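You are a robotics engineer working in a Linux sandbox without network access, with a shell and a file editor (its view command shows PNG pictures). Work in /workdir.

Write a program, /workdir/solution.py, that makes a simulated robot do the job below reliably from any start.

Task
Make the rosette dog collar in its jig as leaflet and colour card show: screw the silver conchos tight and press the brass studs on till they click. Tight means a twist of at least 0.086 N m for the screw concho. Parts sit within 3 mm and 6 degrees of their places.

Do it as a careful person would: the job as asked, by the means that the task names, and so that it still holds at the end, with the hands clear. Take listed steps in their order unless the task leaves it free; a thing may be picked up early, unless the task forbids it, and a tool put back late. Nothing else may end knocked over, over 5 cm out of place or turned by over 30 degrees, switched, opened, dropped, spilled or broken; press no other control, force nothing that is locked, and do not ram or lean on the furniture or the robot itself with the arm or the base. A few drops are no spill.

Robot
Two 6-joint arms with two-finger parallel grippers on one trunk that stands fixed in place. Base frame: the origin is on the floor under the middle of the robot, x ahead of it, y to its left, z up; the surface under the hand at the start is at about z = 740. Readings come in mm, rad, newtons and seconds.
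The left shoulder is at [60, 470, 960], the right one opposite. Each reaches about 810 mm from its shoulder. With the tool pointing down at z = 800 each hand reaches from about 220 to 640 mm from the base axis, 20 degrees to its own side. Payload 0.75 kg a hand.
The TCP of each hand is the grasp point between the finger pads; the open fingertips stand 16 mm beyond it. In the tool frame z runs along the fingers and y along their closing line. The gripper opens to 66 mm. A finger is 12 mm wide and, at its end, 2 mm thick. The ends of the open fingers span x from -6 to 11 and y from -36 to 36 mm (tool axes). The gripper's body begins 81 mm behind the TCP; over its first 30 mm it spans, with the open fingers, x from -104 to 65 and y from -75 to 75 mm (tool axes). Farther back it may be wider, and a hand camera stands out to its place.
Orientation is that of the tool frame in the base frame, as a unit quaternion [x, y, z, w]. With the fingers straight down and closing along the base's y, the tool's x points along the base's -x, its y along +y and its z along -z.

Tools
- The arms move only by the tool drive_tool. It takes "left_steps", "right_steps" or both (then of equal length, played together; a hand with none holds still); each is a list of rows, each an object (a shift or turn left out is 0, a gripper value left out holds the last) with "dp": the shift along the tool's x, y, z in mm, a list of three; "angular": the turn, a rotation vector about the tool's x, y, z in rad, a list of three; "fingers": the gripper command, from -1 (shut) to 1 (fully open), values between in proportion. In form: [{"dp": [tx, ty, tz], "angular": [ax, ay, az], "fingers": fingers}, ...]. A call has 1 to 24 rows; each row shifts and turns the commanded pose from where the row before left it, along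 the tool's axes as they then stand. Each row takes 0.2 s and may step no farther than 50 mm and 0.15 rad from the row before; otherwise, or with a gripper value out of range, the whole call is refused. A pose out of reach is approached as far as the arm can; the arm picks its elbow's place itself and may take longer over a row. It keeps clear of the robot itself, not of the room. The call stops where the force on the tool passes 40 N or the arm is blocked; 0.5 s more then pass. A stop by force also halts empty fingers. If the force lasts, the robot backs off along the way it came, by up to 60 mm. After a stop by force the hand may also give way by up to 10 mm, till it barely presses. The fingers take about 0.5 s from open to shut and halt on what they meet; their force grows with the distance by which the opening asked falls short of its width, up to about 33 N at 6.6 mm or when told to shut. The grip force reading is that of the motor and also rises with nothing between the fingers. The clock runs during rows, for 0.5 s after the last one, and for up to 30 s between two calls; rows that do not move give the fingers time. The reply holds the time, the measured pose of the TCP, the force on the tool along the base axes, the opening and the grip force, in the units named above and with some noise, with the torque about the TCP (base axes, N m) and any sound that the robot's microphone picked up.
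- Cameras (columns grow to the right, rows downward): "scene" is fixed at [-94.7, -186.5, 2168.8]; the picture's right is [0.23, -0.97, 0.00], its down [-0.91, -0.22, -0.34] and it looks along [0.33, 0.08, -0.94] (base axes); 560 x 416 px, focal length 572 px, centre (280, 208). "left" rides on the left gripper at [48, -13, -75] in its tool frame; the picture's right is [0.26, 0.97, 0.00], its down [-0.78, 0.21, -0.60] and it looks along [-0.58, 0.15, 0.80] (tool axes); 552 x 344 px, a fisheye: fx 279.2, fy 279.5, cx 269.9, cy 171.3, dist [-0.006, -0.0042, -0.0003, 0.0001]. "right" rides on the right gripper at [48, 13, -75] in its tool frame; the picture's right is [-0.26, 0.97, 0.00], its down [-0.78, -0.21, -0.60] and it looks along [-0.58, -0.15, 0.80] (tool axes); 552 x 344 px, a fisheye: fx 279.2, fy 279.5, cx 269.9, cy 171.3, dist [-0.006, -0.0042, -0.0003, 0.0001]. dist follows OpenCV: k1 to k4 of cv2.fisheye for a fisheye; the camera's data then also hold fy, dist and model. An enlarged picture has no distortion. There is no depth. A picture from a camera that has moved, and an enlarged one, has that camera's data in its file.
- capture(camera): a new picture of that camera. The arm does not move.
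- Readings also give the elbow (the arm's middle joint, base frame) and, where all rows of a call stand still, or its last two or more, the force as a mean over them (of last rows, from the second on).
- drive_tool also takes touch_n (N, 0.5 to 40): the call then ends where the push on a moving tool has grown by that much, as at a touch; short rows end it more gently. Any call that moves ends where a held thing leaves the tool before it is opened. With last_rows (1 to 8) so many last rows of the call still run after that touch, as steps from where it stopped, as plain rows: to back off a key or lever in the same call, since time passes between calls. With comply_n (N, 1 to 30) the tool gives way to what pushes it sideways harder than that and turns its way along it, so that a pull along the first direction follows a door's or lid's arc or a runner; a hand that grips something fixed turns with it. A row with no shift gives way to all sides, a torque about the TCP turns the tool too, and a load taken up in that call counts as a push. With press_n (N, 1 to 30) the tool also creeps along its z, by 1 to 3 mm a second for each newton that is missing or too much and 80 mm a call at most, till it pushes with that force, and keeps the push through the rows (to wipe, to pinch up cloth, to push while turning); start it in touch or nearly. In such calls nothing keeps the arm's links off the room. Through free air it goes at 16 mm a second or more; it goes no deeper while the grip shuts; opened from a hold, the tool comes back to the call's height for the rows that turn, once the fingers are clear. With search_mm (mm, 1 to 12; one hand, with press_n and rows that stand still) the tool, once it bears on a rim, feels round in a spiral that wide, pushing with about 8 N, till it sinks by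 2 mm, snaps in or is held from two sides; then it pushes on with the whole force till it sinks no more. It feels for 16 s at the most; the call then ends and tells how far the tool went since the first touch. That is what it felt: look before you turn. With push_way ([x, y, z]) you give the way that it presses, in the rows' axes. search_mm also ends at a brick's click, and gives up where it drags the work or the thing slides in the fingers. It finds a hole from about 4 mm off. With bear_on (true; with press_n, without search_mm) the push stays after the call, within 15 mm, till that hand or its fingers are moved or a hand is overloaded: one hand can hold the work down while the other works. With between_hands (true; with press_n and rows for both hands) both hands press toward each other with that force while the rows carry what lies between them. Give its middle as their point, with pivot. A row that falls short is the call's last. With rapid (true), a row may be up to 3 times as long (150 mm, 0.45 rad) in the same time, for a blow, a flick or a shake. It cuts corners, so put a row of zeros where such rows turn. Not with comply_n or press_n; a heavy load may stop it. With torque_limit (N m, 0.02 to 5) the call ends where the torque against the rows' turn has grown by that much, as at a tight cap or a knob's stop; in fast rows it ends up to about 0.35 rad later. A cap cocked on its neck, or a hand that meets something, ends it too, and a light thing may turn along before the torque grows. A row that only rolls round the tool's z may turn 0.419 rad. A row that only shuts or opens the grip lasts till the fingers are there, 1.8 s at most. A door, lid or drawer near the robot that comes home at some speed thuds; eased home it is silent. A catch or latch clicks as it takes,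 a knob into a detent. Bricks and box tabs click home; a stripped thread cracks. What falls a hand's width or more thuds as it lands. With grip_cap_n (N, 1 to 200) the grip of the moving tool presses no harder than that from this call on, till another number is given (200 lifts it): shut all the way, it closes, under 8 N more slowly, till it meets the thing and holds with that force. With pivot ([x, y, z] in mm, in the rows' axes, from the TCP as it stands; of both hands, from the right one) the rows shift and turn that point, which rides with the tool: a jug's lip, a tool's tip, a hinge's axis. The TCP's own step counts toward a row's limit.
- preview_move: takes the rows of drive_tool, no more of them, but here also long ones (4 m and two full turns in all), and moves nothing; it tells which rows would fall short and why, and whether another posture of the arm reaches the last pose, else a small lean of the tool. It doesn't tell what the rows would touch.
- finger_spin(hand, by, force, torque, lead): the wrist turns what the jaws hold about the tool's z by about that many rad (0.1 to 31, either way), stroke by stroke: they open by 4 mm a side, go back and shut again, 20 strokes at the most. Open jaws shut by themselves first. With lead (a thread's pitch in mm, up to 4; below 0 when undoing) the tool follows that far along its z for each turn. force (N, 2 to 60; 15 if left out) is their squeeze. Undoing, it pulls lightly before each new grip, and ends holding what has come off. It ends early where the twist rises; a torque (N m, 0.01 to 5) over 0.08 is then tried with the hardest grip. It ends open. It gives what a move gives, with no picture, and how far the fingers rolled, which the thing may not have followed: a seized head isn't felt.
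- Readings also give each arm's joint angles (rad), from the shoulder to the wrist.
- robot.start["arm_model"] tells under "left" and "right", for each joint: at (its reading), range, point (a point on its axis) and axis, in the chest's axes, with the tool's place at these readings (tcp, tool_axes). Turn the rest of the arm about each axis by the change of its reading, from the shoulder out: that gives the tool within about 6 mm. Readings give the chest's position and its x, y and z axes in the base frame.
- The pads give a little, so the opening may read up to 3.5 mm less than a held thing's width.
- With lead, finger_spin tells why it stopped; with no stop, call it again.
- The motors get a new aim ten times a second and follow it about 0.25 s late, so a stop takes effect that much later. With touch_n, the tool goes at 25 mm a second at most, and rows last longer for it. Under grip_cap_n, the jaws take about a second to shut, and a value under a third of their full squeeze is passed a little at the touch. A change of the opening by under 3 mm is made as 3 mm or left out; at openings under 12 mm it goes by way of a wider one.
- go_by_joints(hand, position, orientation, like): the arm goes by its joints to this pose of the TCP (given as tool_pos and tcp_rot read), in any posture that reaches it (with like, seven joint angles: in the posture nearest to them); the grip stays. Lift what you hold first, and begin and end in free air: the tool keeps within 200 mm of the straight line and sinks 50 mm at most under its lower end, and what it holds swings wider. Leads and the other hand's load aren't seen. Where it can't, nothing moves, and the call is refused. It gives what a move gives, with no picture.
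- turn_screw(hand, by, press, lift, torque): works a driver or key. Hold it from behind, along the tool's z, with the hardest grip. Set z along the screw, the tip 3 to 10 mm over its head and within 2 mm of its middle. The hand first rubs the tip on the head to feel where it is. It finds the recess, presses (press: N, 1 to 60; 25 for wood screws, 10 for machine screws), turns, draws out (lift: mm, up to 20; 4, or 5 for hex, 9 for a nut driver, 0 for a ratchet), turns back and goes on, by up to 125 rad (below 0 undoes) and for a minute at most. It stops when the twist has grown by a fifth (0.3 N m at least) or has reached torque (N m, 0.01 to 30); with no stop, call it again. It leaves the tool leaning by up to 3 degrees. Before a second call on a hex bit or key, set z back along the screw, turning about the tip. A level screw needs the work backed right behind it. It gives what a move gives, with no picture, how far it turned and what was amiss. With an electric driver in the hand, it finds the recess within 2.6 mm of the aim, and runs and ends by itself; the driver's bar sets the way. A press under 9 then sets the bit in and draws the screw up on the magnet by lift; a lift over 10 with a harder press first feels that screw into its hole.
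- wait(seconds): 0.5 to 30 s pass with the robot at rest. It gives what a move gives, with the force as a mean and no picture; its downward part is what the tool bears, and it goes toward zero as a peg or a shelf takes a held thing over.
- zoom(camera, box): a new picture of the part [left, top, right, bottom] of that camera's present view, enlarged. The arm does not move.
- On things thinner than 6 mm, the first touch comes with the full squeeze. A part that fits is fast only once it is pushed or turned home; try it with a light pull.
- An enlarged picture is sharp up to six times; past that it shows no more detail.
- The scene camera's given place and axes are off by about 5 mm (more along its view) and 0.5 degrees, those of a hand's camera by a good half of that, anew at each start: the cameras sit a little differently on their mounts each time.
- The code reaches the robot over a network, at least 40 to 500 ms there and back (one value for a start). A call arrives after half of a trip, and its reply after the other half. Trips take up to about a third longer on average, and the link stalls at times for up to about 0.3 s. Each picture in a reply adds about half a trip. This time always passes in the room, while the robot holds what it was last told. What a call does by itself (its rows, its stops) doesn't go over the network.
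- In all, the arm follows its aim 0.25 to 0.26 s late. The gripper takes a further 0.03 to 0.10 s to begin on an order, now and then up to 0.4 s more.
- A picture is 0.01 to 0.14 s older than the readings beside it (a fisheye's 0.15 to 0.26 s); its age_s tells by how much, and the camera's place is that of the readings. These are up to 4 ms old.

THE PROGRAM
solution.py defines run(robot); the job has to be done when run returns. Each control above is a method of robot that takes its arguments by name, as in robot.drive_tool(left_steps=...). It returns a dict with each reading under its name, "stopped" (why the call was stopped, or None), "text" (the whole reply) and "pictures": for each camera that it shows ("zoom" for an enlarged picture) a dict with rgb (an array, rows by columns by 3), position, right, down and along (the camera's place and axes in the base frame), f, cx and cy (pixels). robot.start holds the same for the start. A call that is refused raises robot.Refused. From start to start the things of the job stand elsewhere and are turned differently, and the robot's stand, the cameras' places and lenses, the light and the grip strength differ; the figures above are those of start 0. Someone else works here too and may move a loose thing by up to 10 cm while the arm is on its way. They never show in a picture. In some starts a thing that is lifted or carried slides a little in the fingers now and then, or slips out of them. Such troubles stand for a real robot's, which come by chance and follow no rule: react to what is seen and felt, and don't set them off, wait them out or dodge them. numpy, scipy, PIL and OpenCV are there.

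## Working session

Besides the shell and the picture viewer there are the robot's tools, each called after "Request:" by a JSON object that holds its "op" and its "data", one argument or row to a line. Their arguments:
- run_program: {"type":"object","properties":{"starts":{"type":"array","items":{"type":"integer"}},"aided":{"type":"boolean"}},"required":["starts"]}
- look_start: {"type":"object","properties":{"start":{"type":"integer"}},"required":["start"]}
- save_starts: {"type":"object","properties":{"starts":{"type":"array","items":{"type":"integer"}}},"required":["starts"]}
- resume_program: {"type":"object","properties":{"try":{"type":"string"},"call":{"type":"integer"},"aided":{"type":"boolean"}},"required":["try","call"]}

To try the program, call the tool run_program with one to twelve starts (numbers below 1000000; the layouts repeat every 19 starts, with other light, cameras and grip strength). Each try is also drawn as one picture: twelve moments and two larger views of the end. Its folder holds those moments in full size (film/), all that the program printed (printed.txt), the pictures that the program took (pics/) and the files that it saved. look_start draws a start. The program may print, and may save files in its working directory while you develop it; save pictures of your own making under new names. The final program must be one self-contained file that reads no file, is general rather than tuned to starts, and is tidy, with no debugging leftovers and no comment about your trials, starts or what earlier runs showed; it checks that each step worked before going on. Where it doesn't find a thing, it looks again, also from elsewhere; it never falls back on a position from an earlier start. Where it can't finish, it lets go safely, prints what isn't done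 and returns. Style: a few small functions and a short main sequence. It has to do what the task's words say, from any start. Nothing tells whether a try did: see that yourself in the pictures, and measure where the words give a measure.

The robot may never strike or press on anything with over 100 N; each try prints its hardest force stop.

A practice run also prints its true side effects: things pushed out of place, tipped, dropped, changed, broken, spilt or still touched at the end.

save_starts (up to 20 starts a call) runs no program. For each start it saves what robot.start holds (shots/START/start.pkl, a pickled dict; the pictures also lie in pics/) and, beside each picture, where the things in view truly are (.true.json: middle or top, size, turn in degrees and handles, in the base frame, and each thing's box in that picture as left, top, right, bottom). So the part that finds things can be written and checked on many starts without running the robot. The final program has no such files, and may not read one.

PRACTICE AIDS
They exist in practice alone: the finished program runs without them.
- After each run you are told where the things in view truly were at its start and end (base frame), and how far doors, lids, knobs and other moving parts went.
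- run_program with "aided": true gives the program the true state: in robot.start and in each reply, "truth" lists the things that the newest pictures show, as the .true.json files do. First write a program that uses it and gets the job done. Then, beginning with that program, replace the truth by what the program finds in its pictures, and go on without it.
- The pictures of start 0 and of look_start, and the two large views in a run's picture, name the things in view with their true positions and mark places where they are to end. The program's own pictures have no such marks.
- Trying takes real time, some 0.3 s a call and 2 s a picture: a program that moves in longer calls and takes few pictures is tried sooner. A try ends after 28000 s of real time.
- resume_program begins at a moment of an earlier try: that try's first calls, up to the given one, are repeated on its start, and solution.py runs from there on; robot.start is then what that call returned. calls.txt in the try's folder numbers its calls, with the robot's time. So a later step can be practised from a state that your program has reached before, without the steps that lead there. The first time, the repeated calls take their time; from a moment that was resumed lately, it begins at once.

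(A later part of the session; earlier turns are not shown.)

```bash
cd /workdir; ls; wc -l src/*.py dev/hook.py dev/e13.py; cat src/a_geom.py src/b_view.py
```

```text
__pycache__
dev
pics
runs
shots
solution.py
src
start0
tools
  128 src/a_geom.py
  227 src/b_view.py
  136 src/c_arm.py
   65 src/d_plan.py
   97 src/e_survey.py
   98 src/f_bench.py
   60 src/g_strap.py
   25 dev/hook.py
   42 dev/e13.py
  878 total
"""Make the rosette dog collar: face strap, large and small rosettes, conchos, studs."""
import itertools
from collections import namedtuple

import cv2
import numpy as np
from scipy import ndimage
from scipy.spatial.transform import Rotation

# ---------------------------------------------------------------- the kit (mm)
TABLE = 740.0
RAIL, COLLAR = TABLE + 14.5, TABLE + 16.0
JIG_HALF, JIG_ENDS = 29.8, (-265.0, 244.2)
POSTS = np.array([152, 125, 85, 42.5, 0, -42.5, -85, -125, -152])    # from the buckle on
LONG = (2, 4, 6)
POST_TOPS = COLLAR + np.array([17.4 if i in LONG else 8.4 for i in range(9)])
UP = np.array([0.0, 0.0, 1.0])
TIP = np.array([-2.2, 0, 15.8])     # the lower corner of the fingertips, in tool axes


# ---------------------------------------------------------------- geometry
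def rz(a):
    c, s = np.cos(a), np.sin(a)
    return np.array([[c, -s, 0], [s, c, 0], [0, 0, 1.0]])


def ry(a):
    c, s = np.cos(a), np.sin(a)
    return np.array([[c, 0, s], [0, 1.0, 0], [-s, 0, c]])


def turn(vector):
    return Rotation.from_rotvec(vector).as_matrix()


def rotvec(matrix):
    return Rotation.from_matrix(matrix).as_rotvec()


def norm(v):
    return np.linalg.norm(v, axis=-1)


def unit(v):
    return v / norm(v)[..., None]


def leaning(heading, lean):
    """Tool axes with the fingers leaning toward a heading and the camera above them."""
    return rz(heading + np.pi) @ ry(np.pi + lean)


def robust_fit(residuals, x, steps, prior, scale, rounds=5):
    """Gauss-Newton with Cauchy weights; prior is (mean, spread) of x."""
    x = np.array(x, float)
    mean, spread = prior
    for _ in range(rounds):
        r = residuals(x)
        slope = np.array([(residuals(x + d) - r) / d.sum() for d in np.diag(steps)]).T
        weighted = slope.T / (scale ** 2 + r ** 2)
        x -= np.linalg.solve(weighted @ slope + np.diag(1.0 / np.square(spread)),
                             weighted @ r + (x - mean) / np.square(spread))
    return x


def finger_points(width, side, step=9):
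    """Points on the outline of one finger, in tool axes."""
    z = np.r_[np.arange(16, -22, -step), -22, -38, -52, -64, -75]
    edges = np.c_[np.interp(-z, [-16, 38, 52, 75], [-2.2, -20, -28, -21]),
                  np.interp(-z, [-16, 38, 52, 75], [6.5, 22, 30, 21])]
    faces = np.c_[np.interp(-z, [0, 55], [0, 4]), np.interp(-z, [-16, 9, 39, 52], [2, 13, 24, 28])]
    return np.array([[x, side * (width / 2 + y), k] for k, xs, ys in zip(z, edges, faces)
                     for x in (*xs, xs.mean()) for y in ys])


class Chain:
    """Kinematics of one arm, with all joints counted the way of the right arm."""

    def __init__(self, start, side):
        model = start['arm_model'][side]
        points = np.array(model['point'])
        way = np.sign(model['axis'][0][2])
        self.signs = np.array([way, 1, 1, way, 1, way])
        at = np.delete(model['at'], 2) * self.signs
        self.shoulder = points[1] + start['chest position']
        self.upper = (rz(at[0]) @ ry(at[1])).T @ (points[3] - points[1]) * [1, 0, 1]
        self.fore, self.tool = norm(points[5] - points[3]), norm(model['tcp'] - points[5])

    def frames(self, q):
        """Place and axes of the tool, and a point and direction for each joint."""
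        base = rz(q[0])
        fore = base @ ry(q[1] + q[2])
        rolled = fore @ rz(q[3])
        axes = rolled @ ry(q[4]) @ rz(q[5])
        elbow = self.shoulder + base @ ry(q[1]) @ self.upper
        wrist = elbow + fore[:, 2] * self.fore
        points = np.array([self.shoulder, self.shoulder, elbow, wrist, wrist, wrist])
        ways = np.array([UP, base[:, 1], base[:, 1], fore[:, 2], rolled[:, 1], axes[:, 2]])
        return wrist + axes[:, 2] * self.tool, axes, points, ways

    def forward(self, q):
        return self.frames(q)[:2]

    def jacobian(self, q, point=(0, 0, 0)):
        place, axes, points, ways = self.frames(q)
        return np.vstack([np.cross(ways, place + axes @ point - points).T, ways.T])

    def loads(self, q):
        """The arm's own weight on each joint, as a lever in metres."""
        place, _, points, ways = self.frames(q)
        links = np.array([points[2] - points[1], points[3] - points[2], place - points[3]])
        shares = np.array([[0, 0, 0], [1, .62, .25], [0, .62, .25], [0, 0, .25], [0, 0, .25], [0, 0, 0]])
        return (np.cross(shares @ links, -UP) * ways).sum(1) / 1000

    def inverse(self, place, axes):
        wrist = place - axes[:, 2] * self.tool - self.shoulder
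        upper, skew = norm(self.upper), np.arctan2(self.upper[0], self.upper[2])
        cosine = (wrist @ wrist - upper ** 2 - self.fore ** 2) / (2 * upper * self.fore)
        bend = np.arccos(np.clip(cosine, -1, 1))
        base = np.arctan2(wrist[1], wrist[0])
        lift = (np.arctan2(np.hypot(*wrist[:2]), wrist[2]) - skew
                - np.arctan2(self.fore * np.sin(bend), upper + self.fore * np.cos(bend)))
        rest = (rz(base) @ ry(lift + bend + skew)).T @ axes
        return np.array([base, lift, bend + skew, np.arctan2(rest[1, 2], rest[0, 2]),
                         np.arccos(np.clip(rest[2, 2], -1, 1)), np.arctan2(rest[2, 1], -rest[2, 0])])


ERROR_SPREAD = np.r_[[0.03] * 3, [0.05] * 3, [0.005] * 3, [0.02] * 4]    # joints, camera, sag

# ---------------------------------------------------------------- pictures
class View:
    """One picture, with its camera placed where the arm's calibration says it is."""

    def __init__(self, picture, arm):
        self.picture, self.arm, self.q, self.width = picture, arm, arm.q.copy(), arm.width
        self.rgb = picture['rgb']
        self.fisheye = picture.get('model') == 'fisheye'
        place, axes = arm.chain.forward(self.q)
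        self.mount = axes.T @ (picture['position'] - place)
        self.gaze = axes.T @ np.column_stack([picture[k] for k in ('right', 'down', 'along')])
        self.locate()

    def locate(self, errors=None):
        errors = self.arm.errors if errors is None else errors
        self.tip, self.tool = self.arm.true_pose(self.q, errors)
        skew = self.tool @ turn(errors[6:9])
        self.eye = self.tip + skew @ (self.mount + self.arm.camera_shift - TIP)
        self.axes = skew @ self.gaze
        return self

    def project(self, points):
        c = self.picture
        x, y, z = np.moveaxis((points - self.eye) @ self.axes, -1, 0)
        if self.fisheye:
            off = np.hypot(x, y) + 1e-9
            angle = np.arctan2(off, z)
            gain = angle * np.polyval([*c['dist'][::-1], 1], angle ** 2) / off
        else:
            gain = 1 / np.maximum(z, 1e-3)
        return np.stack([c['cx'] + c['f'] * gain * x, c['cy'] + c.get('fy', c['f']) * gain * y], -1)

    def hidden(self):
        """Mask of the pixels behind the fingers or outside the lens' circle."""
        mask = (self.rgb.max(2) < 6).astype(np.uint8)
        for side in (-1, 1):
            outline = self.project(self.tip + (finger_points(self.width, side) - TIP) @ self.tool.T)
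            for i in range(0, len(outline) - 6, 6):
                cv2.fillConvexPoly(mask, cv2.convexHull(outline[i:i + 12].clip(-5e3, 5e3).astype(np.int32)), 1)
        return mask

    def sees(self, points, slant=1.2):
        """Which points lie in the open, and not too far to the side for their depth."""
        free = 1 - cv2.dilate(self.hidden(), np.ones((7, 7)))
        rays = points - self.eye
        return (self.sample(free, points) > 0) & (norm(rays[..., :2]) < -slant * rays[..., 2])

    def logs(self, blur=0.7):
        """Logarithms of red, green and blue: their differences do not depend on shade."""
        return np.log(cv2.GaussianBlur(self.rgb.astype(np.float32), (0, 0), blur) + 4)

    def sample(self, image, points, outside=0):
        """The values of a picture-sized array at points of the room."""
        uv = self.project(points).astype(np.float32)
        return cv2.remap(image, uv[..., 0], uv[..., 1], cv2.INTER_LINEAR, borderValue=(outside,) * 3)


def edge_field(logs, blur, power):
    """Strength and doubled direction of the colour edges at each pixel."""
    colours = cv2.GaussianBlur(logs, (0, 0), blur) @ np.float32([[.2, 1, 0], [.2, -1, -1], [.2, 0, 1]])
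    du, dv = (cv2.Sobel(colours, -1, *order, scale=2.5 * blur / 8) for order in ((1, 0), (0, 1)))
    uu, vv, uv = (product @ np.ones(3, np.float32) for product in (du * du, dv * dv, du * dv))
    return np.dstack([uu - vv, 2 * uv]) / ((uu + vv + 0.1 ** 2) ** power)[..., None]


def match(view, outline, along, start, spans, seen=None, nodes=11):
    """Search, coarse to fine, for the numbers that lay an outline on a picture's edges.

    outline turns the numbers into points of the room, and along is the outline's direction there.
    Gives the numbers and the share of the outline that the picture bears out."""
    x, spans = np.array(start, float), np.array(spans, float)
    lattice = np.stack(np.meshgrid(*[np.linspace(-1, 1, nodes)] * len(x)), -1).reshape(-1, len(x))
    seen = 1 - cv2.dilate(view.hidden(), np.ones((9, 9))) if seen is None else seen
    finest = 0.8 if view.fisheye else 1.6

    def support(pixels, power):
        u, v = np.moveaxis(pixels, -1, 0).astype(np.float32)
        field = cv2.remap(edge_field(view.logs(0.5), blur, power) * seen[..., None], u, v, cv2.INTER_LINEAR)
        return (field * facing).sum(2).mean(1)

    while True:
        pixels = view.project(outline(x))
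        du, dv = unit(view.project(outline(x) + 0.1 * along) - pixels).T
        facing = np.c_[dv * dv - du * du, -2 * du * dv]
        flows = np.array([view.project(outline(x + d)) - pixels for d in np.diag(spans)])
        step = np.median(norm(flows), 1).max() * 2 / (nodes - 1)
        blur = max(0.5 * step, finest)
        x += spans * lattice[support(pixels + np.tensordot(lattice, flows, 1), 0.75).argmax()]
        spans *= 3.6 / (nodes - 1)
        if step < 0.2 * finest:
            return x, support(view.project(outline(x))[None], 1)[0]


def find_ring(view, guess, radius, reach, depth=4.0):
    """The middle of a level circle near a guess, and how clearly it shows."""
    angles = np.linspace(0, 2 * np.pi, 72, endpoint=False)
    spokes = np.c_[np.cos(angles), np.sin(angles), 0 * angles]
    ways = np.array([[1, 0, 0], [0, 1, 0], unit(view.eye - guess)])
    x, clarity = match(view, lambda x: guess + x @ ways + radius * spokes, np.cross(UP, spokes),
                       (0, 0, 0), (reach, reach, depth))
    return guess + x @ ways, clarity


def camera_shift(view):
    """How far the camera sits from its nominal place, by the outline of the fingertips."""
    corners = np.array([[-2.2, 0, 15.8], [6.4, 0, 15.7], [6.6, 1.8, 17.5], [-8.8, 1.5, -6],
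                        [8.3, 0.5, -6], [11.8, 11.8, -6]]) + [0, view.width / 2, 0]
    points, along = [], []
    for tip in (corners, corners * [1, -1, 1]):
        tip = view.tip + (tip - TIP) @ view.tool.T
        hull = cv2.convexHull(view.project(tip).astype(np.float32), returnPoints=False)[:, 0]
        for i, j in zip(hull, np.roll(hull, -1)):
            if min(i, j) < 3:
                edge = np.linspace(tip[i], tip[j], int(norm(tip[i] - tip[j])) + 2)[1:-1]
                points += list(edge)
                along += [unit(tip[j] - tip[i])] * len(edge)
    shift, _ = match(view, lambda x: points - view.tool @ x, np.array(along), (0, 0, 0), (8, 8, 7),
                     np.ones(view.rgb.shape[:2], np.float32), 21)
    return view.arm.camera_shift + shift


def grid(middle, half, step, z):
    """Points of a level rectangle; rows run along x and columns along y."""
    xs, ys = (m + np.arange(-h, h + step / 2, step) for m, h in zip(middle, half))
    return np.stack(np.meshgrid(xs, ys, [z], indexing='ij'), -1)[:, :, 0]


WARM, DARK, YELLOW = (1, 0, -1), (0, -1, 0), (0, 2, -2)     # mixes of log red, green and blue


def jig_outline(jig, eye):
    """Edge points of jig and collar: place, outward direction and what fades outward."""
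    edges = []
    for side in (-1, 1):
        facing = side * (eye[0] - jig[0]) > JIG_HALF
        for y in np.arange(JIG_ENDS[0] + 8, JIG_ENDS[1] - 4, 7):
            edges.append((side * JIG_HALF, y, TABLE if facing else RAIL, side, 0, *WARM))
        inner = (16.5, RAIL) if side * (eye[0] - jig[0]) > -150 else (14.7, COLLAR)
        for y in np.arange(-220, 180, 7):
            edges.append((side * inner[0], y, inner[1], side, 0, *DARK))
        end = JIG_ENDS[side > 0]
        for x in np.arange(-26, 27, 3):
            edges.append((x, end, TABLE if side * (eye[1] - jig[1] - end) > 0 else RAIL, 0, side, *WARM))
    edges = np.array(edges)
    return edges[:, :3] + [*jig, 0], np.c_[edges[:, 3:5], np.zeros(len(edges))], edges[:, 5:]


def trace_edges(view, points, outward, mixes, reach):
    """Look across each expected edge; gives which were found, their pixels and normals."""
    pixels = view.project(points)
    along = view.project(points + np.cross(outward, UP)) - pixels
    normals = unit(along[:, ::-1] * [-1, 1])
    normals *= np.sign(((view.project(points + outward) - pixels) * normals).sum(1))[:, None]
    offsets = np.arange(-reach - 2, reach + 2.1, 0.5)
    u, v = (pixels[:, None] + offsets[:, None] * normals[:, None]).astype(np.float32).transpose(2, 0, 1)
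    profile = (cv2.remap(view.logs(), u, v, cv2.INTER_LINEAR) * mixes[:, None]).sum(2)
    covered = cv2.remap(cv2.dilate(view.hidden(), np.ones((21, 21))), u, v, cv2.INTER_NEAREST, borderValue=1)
    fall = -ndimage.gaussian_filter1d(profile, 1.2, axis=1, order=1) * 2
    best = np.argmax((fall * (1 - 0.3 * (offsets / reach) ** 2))[:, 4:-4], 1) + 4
    rows = np.arange(len(points))
    before, peak, after = (fall[rows, best + k] for k in (-1, 0, 1))
    found = (peak > 0.06) & (peak >= np.maximum(before, after)) & (covered[rows, best] == 0)
    shift = offsets[best] + 0.25 * (before - after) / np.minimum(before - 2 * peak + after, -1e-9)
    return found, pixels + shift[:, None] * normals, normals


def spot_jig(view, guess, spread):
    """Where the jig seems to lie in a view, as (middle, yaw): a dark band between two warm rails."""
    logs, seen = view.logs(1.0), 1 - view.hidden().astype(np.float32)
    best = (12,)
    for yaw in np.radians(np.arange(-10, 10.1, 1.25)):
        points = grid((0, 0), (spread + 46, spread + 270), 2, 0) @ rz(yaw).T + [*guess, RAIL]
        flat = ndimage.uniform_filter1d(view.sample(logs, points), 4, axis=0)
        green, warm = flat[..., 1], flat @ np.float32(WARM)
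        contrasts = [np.minimum(np.roll(green, 11 * s, 0) - green,
                                np.roll(warm, 11 * s, 0) - np.roll(warm, 21 * s, 0)) for s in (-1, 1)]
        whole = ndimage.minimum_filter1d(view.sample(seen, points), 43, axis=0, mode='constant') > 0.9
        votes = (np.clip(np.minimum(*contrasts) / 0.3, 0, 1) - 0.35) * whole
        totals = ndimage.uniform_filter1d(votes, 245, axis=1, mode='constant')[:, 130:-140] * 245
        totals -= 2 * np.abs(np.linspace(-1, 1, totals.shape[1]))
        i, j = np.unravel_index(totals.argmax(), totals.shape)
        if totals[i, j] > best[0]:
            best = (totals[i, j], points[i, j + 135, :2], yaw)
    return best[1:]


def fit_errors(arms, jig, sightings, scale):
    """Joint offsets, sag and camera mounts of both arms and the jig's place, from its edges."""
    def residuals(x):
        parts = []
        for view, points, pixels, normals in sightings:
            view.locate(x[2:].reshape(2, -1)[arms.index(view.arm)])
            parts.append(((view.project(points + [*x[:2], 0]) - pixels) * normals).sum(1))
        return np.concatenate(parts)

    spread = np.r_[50, 50, ERROR_SPREAD, ERROR_SPREAD]
    x = robust_fit(residuals, np.r_[jig, arms[0].errors, arms[1].errors], spread / 200,
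                   (np.r_[jig, np.zeros(26)], spread / 4), scale, 3)
    arms[0].errors, arms[1].errors = x[2:].reshape(2, -1)
    return x[:2]


def sight_jig(view, jig, reaches, seems):
    """The jig's edges in a view: their places on the jig, their pixels and their normals."""
    points, outward, mixes = jig_outline(jig, view.eye)
    points -= [*jig, 0]
    middle, yaw = seems
    parts = []
    for part, reach in zip((outward[:, 1] == 0, outward[:, 1] != 0), reaches):
        found, pixels, normals = trace_edges(view, points[part] @ rz(yaw).T + [*middle, 0], outward[part], mixes[part], reach)
        parts.append((points[part][found], pixels[found], normals[found]))
    return (view, *map(np.concatenate, zip(*parts)))


def calibrate(arms, views, jig):
    """Fit both arms' errors and the jig's place to the survey's views, ever more narrowly."""
    for arm in arms:
        arm.camera_shift = np.median([camera_shift(view) for view in views if view.arm is arm], 0)
    for spread, reaches, scale in ((50, (8, 50), 12), (24, (6, 50), 6), (0, (6, 30), 3),
                                   (0, (4, 10), 1.2), (0, (3, 3), 0.6)):
        seems = [spot_jig(view.locate(), jig, spread) if spread else (jig, 0) for view in views]
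        sightings = [sight_jig(view.locate(), jig, reaches, seen) for view, seen in zip(views, seems) if seen]
        jig = fit_errors(arms, jig, sightings, scale)
    for arm in arms:
        arm.table_tint = table_tint([view.locate() for view in views if view.arm is arm], jig)
    return jig
```

```bash
cd /workdir; cat src/c_arm.py src/d_plan.py src/e_survey.py
```

```text
# ---------------------------------------------------------------- arms
class Arm:
    """One arm, steered in joint space so that sag and friction can be allowed for."""

    def __init__(self, robot, side):
        self.robot, self.side = robot, side
        self.chain = Chain(robot.start, side)
        self.errors, self.camera_shift = np.zeros(13), np.zeros(3)
        self.table_tint = np.zeros(2)
        self.note(robot.start)
        self.aim = self.q.copy()        # the joint angles that the motors are told
        self.bias = -self.band(self.q)[0]
        self.lens = View(robot.start['pictures'][side], self)

    def note(self, reply):
        """Take over the readings of a reply; the tool's pose refines the coarse joint angles."""
        self.reply = reply
        read = lambda name: np.array(reply[f'{self.side}_{name}'])
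        q = np.delete(read('joint angles'), 2) * self.chain.signs
        place, axes = self.chain.forward(q)
        gap = np.r_[read('tool_pos') - place, rotvec(Rotation.from_quat(read('tcp_rot')).as_matrix() @ axes.T)]
        weights = np.repeat([10, 1400], 3)
        self.q = q + np.linalg.lstsq(np.vstack([self.chain.jacobian(q) * weights[:, None], np.eye(6) * 1800]),
                                     np.r_[gap * weights, np.zeros(6)], rcond=None)[0]
        self.width = float(read('grip_width'))

    def offsets(self, q, errors):
        return errors[:6] + np.r_[0, errors[9:], 0] * self.chain.loads(q)

    def true_pose(self, q=None, errors=None):
        """Where the fingertips truly are, and the tool's axes."""
        q = self.q if q is None else q
        place, axes = self.chain.forward(q + self.offsets(q, self.errors if errors is None else errors))
        return place + axes @ TIP, axes

    def solve(self, tip, axes):
        q = self.chain.inverse(tip - axes @ TIP, axes)
        return q - self.offsets(q, self.errors)

    def band(self, q):
        """Middle and half width of the range in which a motor's aim may lead without moving it."""
        load = self.chain.loads(q)[1]
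        return (np.array([0, 0.016 - 0.075 * load, 0, 0, 0, 0]),
                np.array([0.0015, 0.009 + 0.022 * load, 0.005, 0.002, 0.003, 0.002]))

    def play(self, aims, opening=None, **options):
        """Send joint aims as rows, split where a row would be too long."""
        rows, ends, aims = [], [self.aim], list(aims)
        while aims:
            (p0, r0), (p1, r1) = self.chain.forward(ends[-1]), self.chain.forward(aims[0])
            shift, twist = r0.T @ (p1 - p0), rotvec(r0.T @ r1)
            if norm(shift) > 45 or norm(twist) > 0.14 or np.abs(aims[0] - ends[-1]).max() > 0.2:
                aims.insert(0, (ends[-1] + aims[0]) / 2)
            else:
                rows.append({'dp': shift.tolist(), 'angular': twist.tolist()})
                ends.append(aims.pop(0))
        if opening is not None:
            rows[0]['fingers'] = float(np.clip(opening / 33 - 1, -1, 1))
        for i in range(0, len(rows), 24):
            self.note(self.robot.drive_tool(**{self.side + '_steps': rows[i:i + 24]}, **options))
            self.aim = ends[i + 1:i + 25][-1]
            if self.reply['stopped']:
                self.aim = self.q + self.band(self.q)[0]
                self.bias[:] = 0
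                return False
        return True

    def follow(self, path, opening=None):
        """Move along joint angles, each motor leading by the edge of its friction band."""
        aims, lead, last, before = [], self.aim - self.q - self.band(self.q)[0], self.q, self.q
        for q in path:
            middle, half = self.band(q)
            moves = np.abs(q - last) > 0.0006
            lead = np.where(moves, self.bias + np.sign(q - last) * half, lead)
            before, last = np.where(moves, last, before), np.where(moves, q, last)
            aims.append(q + middle + lead)
        start = self.q
        if not self.play(aims + aims[-1:], opening):
            return False
        middle, half = self.band(self.q)
        lead, way = self.aim - self.q - middle, np.sign(last - before)
        moved = (way != 0) & ((way * (self.q - start) > 0.0012) | (len(path) > 1))
        self.bias = np.where(moved, lead - way * half, np.clip(self.bias, lead - half, lead + half))
        return True

    def glide(self, place, axes=None, speed=30, opening=None):
        """Move the tool in a straight line, easing in and out."""
        p0, r0 = self.true_pose()
        twist = np.zeros(3) if axes is None else rotvec(r0.T @ axes)
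        count = int(1.4 * max(norm(place - p0) / speed, norm(twist) / 0.12)) + 2
        shares = (1 - np.cos(np.linspace(0, np.pi, count + 1)[1:])) / 2
        return self.follow([self.solve(p0 + s * (place - p0), r0 @ turn(s * twist)) for s in shares], opening)

    def nudge(self, place, axes, slack):
        """One step toward a pose, sparing the sticky shoulder and elbow where the wrist will do."""
        p0, r0 = self.true_pose()
        gap = np.r_[place - p0, rotvec(axes @ r0.T)]
        slope = self.chain.jacobian(self.q, TIP)
        weights = np.array([10, 10, 1 / slack, 40, 40, 40])
        for free in ([0, 3, 4, 5], [0, 1, 3, 4, 5], [0, 1, 2, 3, 4, 5]):
            step = np.zeros(6)
            step[free] = np.linalg.lstsq(np.vstack([slope[:, free] * weights[:, None], 30 * np.eye(len(free))]),
                                         np.r_[gap * weights, np.zeros(len(free))], rcond=None)[0]
            rest = gap - slope @ step
            if abs(rest[2]) < slack and norm(rest[3:]) < 0.02:
                break
        return self.follow([self.q + step])

    def settle(self, place, axes, within=0.5, slack=1.0):
        """Bring the tool to a pose: level within one margin, in height within the other."""
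        for _ in range(14):
            p0, r0 = self.true_pose()
            if norm((place - p0)[:2]) < within and abs(place[2] - p0[2]) < slack and norm(rotvec(axes @ r0.T)) < 0.025:
                return True
            self.nudge(place, axes, slack * 0.7)
        return False

    def grip(self, opening):
        self.play([self.aim] * 5, opening)
        return self.width

    def look(self):
        return View(self.robot.capture(camera=self.side)['pictures'][self.side], self)

    def zoom(self, point, radius):
        """An enlarged picture of the surroundings of a point."""
        lens = self.lens
        lens.q = self.q
        lens.locate()
        height, width = lens.rgb.shape[:2]
        half = np.clip(lens.picture['f'] * radius / norm(point - lens.eye), 46, height / 2)
        u, v = np.clip(lens.project(point), half, [width - half, height - half])
        box = [int(round(b)) for b in (u - half, v - half, u + half, v + half)]
        return View(self.robot.zoom(camera=self.side, box=box)['pictures']['zoom'], self)


# ---------------------------------------------------------------- postures and paths
def box_points(xs, ys, zs, step=14):
    spans = [np.linspace(a, b, int((b - a) / step) + 2) for a, b in (xs, ys, zs)]
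    return np.stack(np.meshgrid(*spans), -1).reshape(-1, 3)


HAND_BODY = np.vstack([box_points((-22, 22), (-76, 76), (-102, -74)),       # finger rail
                       box_points((36, 66), (-26, 26), (-95, -64)),         # camera
                       box_points((-112, 66), (-24, 24), (-150, -106)),     # brackets
                       box_points((-36, 36), (-36, 36), (-240, -150), 36)])     # wrist
LEAN = np.radians(35)
HEADINGS = np.radians(np.arange(-180, 180, 3))
CELLS = grid((470, 0), (430, 760), 2.0, TABLE)


def cell_values(chart, points):
    """What a chart of the table holds at some points."""
    index = np.rint((points[..., :2] - CELLS[0, 0, :2]) / 2).astype(int)
    return chart[tuple(np.moveaxis(np.clip(index, 0, np.array(chart.shape) - 1), -1, 0))]


def headroom(heights, points):
    """How far the lowest of some points is above what stands under it."""
    return (points[..., 2] - cell_values(heights, points)).min()


def joint_room(q):
    """How far a posture is from the joints' ends, the stretched elbow and the straight wrist."""
    return min(q[2] - 0.47, 2.8 - q[2], 2.97 - abs(q[3]), q[4] - 0.2, 2.07 - q[4], 3.0 - abs(q[5]))


def postures(arm, tip, heights, opening, lean=LEAN, headings=HEADINGS):
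    """The ways to have the fingertips at a place, as (cost, heading, joint angles), best first."""
    fingers = np.vstack([finger_points(opening, side, 3) for side in (-1, 1)]) - TIP
    ways = []
    for heading in headings:
        axes = leaning(heading, lean)
        q = arm.solve(tip, axes)
        room = min(joint_room(q), joint_room(arm.solve(tip + 45 * UP, axes)))
        if room < 0:
            continue
        near = headroom(heights, tip + fingers @ axes.T + [0, 0, 2])
        body = headroom(heights, tip + (HAND_BODY - TIP) @ axes.T) - 6
        if body > 0:
            cost = 0.05 / (room + 0.05) + 2 / (body + 2) + 0.3 * max(0, 0.6 - q[4]) + 0.2 * max(0, -near)
            ways.append((cost, heading, q))
    return sorted(ways, key=lambda way: way[0])


def travel(arm, q, heights, load=np.zeros((0, 3))):
    """Go to a posture by the joints, arching over whatever is in the way of hand and load."""
    hand = np.vstack([np.vstack([HAND_BODY, finger_points(arm.width, -1), finger_points(arm.width, 1)]) - TIP, load])
    count = int(np.abs((q - arm.q) * [3, 3, 2, 1, 1, 1]).max() / 0.09) + 3
    shares = np.linspace(0, 1, count + 1)[1:, None]
    line = arm.q + (1 - np.cos(np.pi * shares)) / 2 * (q - arm.q)
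    best = (-np.inf, line)
    for arch in np.arange(0, 0.8, 0.04):
        path = line + arch * np.sin(np.pi * shares).clip(0) ** 0.7 * [0, -1, 0.5, 0, 0, 0]
        path[:, 2] = np.minimum(path[:, 2], np.maximum(line[:, 2], 2.6))
        rooms = np.array([headroom(heights, p + hand @ r.T) for p, r in map(arm.true_pose, path)])
        best = max(best, (rooms.min(), path), key=lambda way: way[0])
        if rooms.min() > min(14, rooms[0] - 2, rooms[-1] - 2):
            break
    return arm.follow(list(best[1]))

# ---------------------------------------------------------------- finding things
Kind = namedtuple('Kind', 'radius rim height tint')     # rim: height of the visible edge; tint: against the table
KINDS = {'teal': Kind(18.3, 3.6, 4, (-1.18, -0.10)), 'yellow': Kind(13.0, 3.6, 4, (0.41, -1.28)),
         'red': Kind(18.3, 3.6, 4, (1.59, -0.20)), 'white': Kind(13.0, 3.6, 4, (0.25, -0.27)),
         'purple': Kind(18.3, 3.6, 4, (0.76, 0.53)), 'orange': Kind(13.0, 3.6, 4, (1.01, -0.74)),
         'concho': Kind(9.15, 7.0, 11, (0.21, -0.18)), 'stud': Kind(7.0, 8.0, 12, (0.40, -0.94))}
TINTS = np.float32([[1, 0], [-1, -1], [0, 1]])      # log red and log blue against log green


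def table_tint(views, jig):
    """The table's colour as one camera sees it."""
    points = grid((jig[0] - 120, 0), (85, 450), 5, TABLE)
    tints = np.vstack([(v.sample(v.logs(), points) @ TINTS)[v.sees(points)] for v in views])
    warmth = tints[:, 0] - tints[:, 1]
    return np.median(tints[warmth < np.percentile(warmth, 60)], 0)


def likeness(tints, tint):
    """How well tints agree with a part's: its hue counts, less so its depth."""
    way, size = unit(np.array(tint)), norm(tint)
    depth, stray = tints @ way / size, tints @ (way[::-1] * [1, -1])
    return np.clip(np.minimum(4 * depth - 1.8, 6 - 3 * depth), 0, 1) * np.exp(-(stray / (0.1 + 0.15 * size)) ** 2)


def find_parts(views, name, floor, middle, half):
    """Round things of a part's size and colour in a rectangle, as (score, place of the foot), best first."""
    kind, step = KINDS[name], 1.25
    points = grid(middle, half, step, floor + kind.rim)
    span = step * np.arange(-17, 18)
    spokes = span + 1j * span[:, None]
    ring = np.exp(-((abs(spokes) - kind.radius) / 0.8) ** 2)
    ring = ring / ring.sum() * np.exp(2j * np.angle(spokes))
    face = np.float32(abs(abs(spokes) - 0.6 * kind.radius) < 0.25 * kind.radius)
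    total, weights = 0, 0.1
    for view in views:
        logs = view.sample(view.logs(0.5), points)
        field = edge_field(logs, 0.8, 1)
        roundness = cv2.filter2D(field[..., 0], -1, ring.real) + cv2.filter2D(field[..., 1], -1, ring.imag)
        colour = cv2.filter2D(likeness(logs @ TINTS - view.arm.table_tint, kind.tint), -1, face / face.sum())
        seen = cv2.erode(np.uint8(view.sees(points)), np.ones((int(2 * kind.radius / step),) * 2))
        weight = seen * ((view.eye[2] - floor) / norm(points - view.eye)) ** 6
        total = total + weight * cv2.dilate(roundness.clip(0) ** 2 * colour, np.ones((5, 5)))
        weights = weights + weight
    score = cv2.GaussianBlur(total / weights, (0, 0), 1.5)
    rows, columns = np.nonzero((score > 0.05) & (score == cv2.dilate(score, np.ones((17, 17)))))
    return sorted(zip(score[rows, columns], points[rows, columns] - kind.rim * UP), key=lambda spot: -spot[0])


def find_holes(view, z):
    """Places of the dark dots with a light, warm rim in a level plane."""
    points = grid(view.eye[:2], [1.2 * (view.eye[2] - z)] * 2, 1.0, z)
    logs = view.sample(view.logs(0.5), points)
    light = cv2.GaussianBlur(logs[..., 1], (0, 0), 1.0)
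    spokes = [(int(round(6.5 * np.cos(a))), int(round(6.5 * np.sin(a)))) for a in np.arange(12) * np.pi / 6]
    depth = cv2.GaussianBlur(np.min([np.roll(light, s, (0, 1)) for s in spokes], 0) - light, (0, 0), 1.0)
    rim = cv2.blur(logs @ TINTS - np.float32(view.arm.table_tint), (13, 13))
    dots = (depth > 0.3) & (depth == cv2.dilate(depth, np.ones((9, 9)))) & view.sees(points)
    return points[dots & (rim[..., 1] < -0.3) & (rim[..., 0] < 0.75)]


def find_strap(views, z):
    """The strap by its row of holes, as (holes seen, middle, direction toward the buckle's side)."""
    best = (0, None, None)
    for view in views:
        holes = find_holes(view, z)
        for a, b in itertools.permutations(holes, 2):
            if b[1] < a[1] or not 75 < norm(b - a) < 95:
                continue
            way = unit(b - a)
            for post in POSTS:
                misses = norm(a + np.outer(POSTS - post, way)[:, None] - holes).min(1)
                score = np.clip(1.5 - misses / 5, 0, 1).sum()
                if score > best[0]:
                    best = (score, a - post * way, way)
    return best


def bare_table(views, points):
    """Where the table's own colour shows."""
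    votes = weights = 0
    for view in views:
        tints = view.sample(view.logs(), points) @ TINTS - view.arm.table_tint
        weight = view.sees(points, 1.5) * ((view.eye[2] - TABLE) / norm(points - view.eye)) ** 4
        votes = votes + weight * ((tints[..., 0] - tints[..., 1] < 0.17) & (norm(tints) < 0.35))
        weights = weights + weight
    return votes > 0.4 * weights + 0.02


def card_heights(bare, points, jig):
    """Heights of the leaflet and the colour card, which lean back from their feet."""
    x, y = np.moveaxis(points[..., :2] - jig, -1, 0)
    beyond = (x > JIG_HALF + 8) | ((x > -30) & ((y < JIG_ENDS[0] - 12) | (y > JIG_ENDS[1] + 120)))
    covered = cv2.morphologyEx(np.uint8(beyond & ~bare), cv2.MORPH_OPEN, np.ones((17, 17)))
    covered = cv2.dilate(np.maximum.accumulate(covered, 0), np.ones((3, 3))) > 0
    foot = ndimage.minimum_filter1d(np.where(covered, x, 1e3).min(0), 41)
    return TABLE + covered * np.clip(10 + 1.7 * (x - foot), 0, 270)
```

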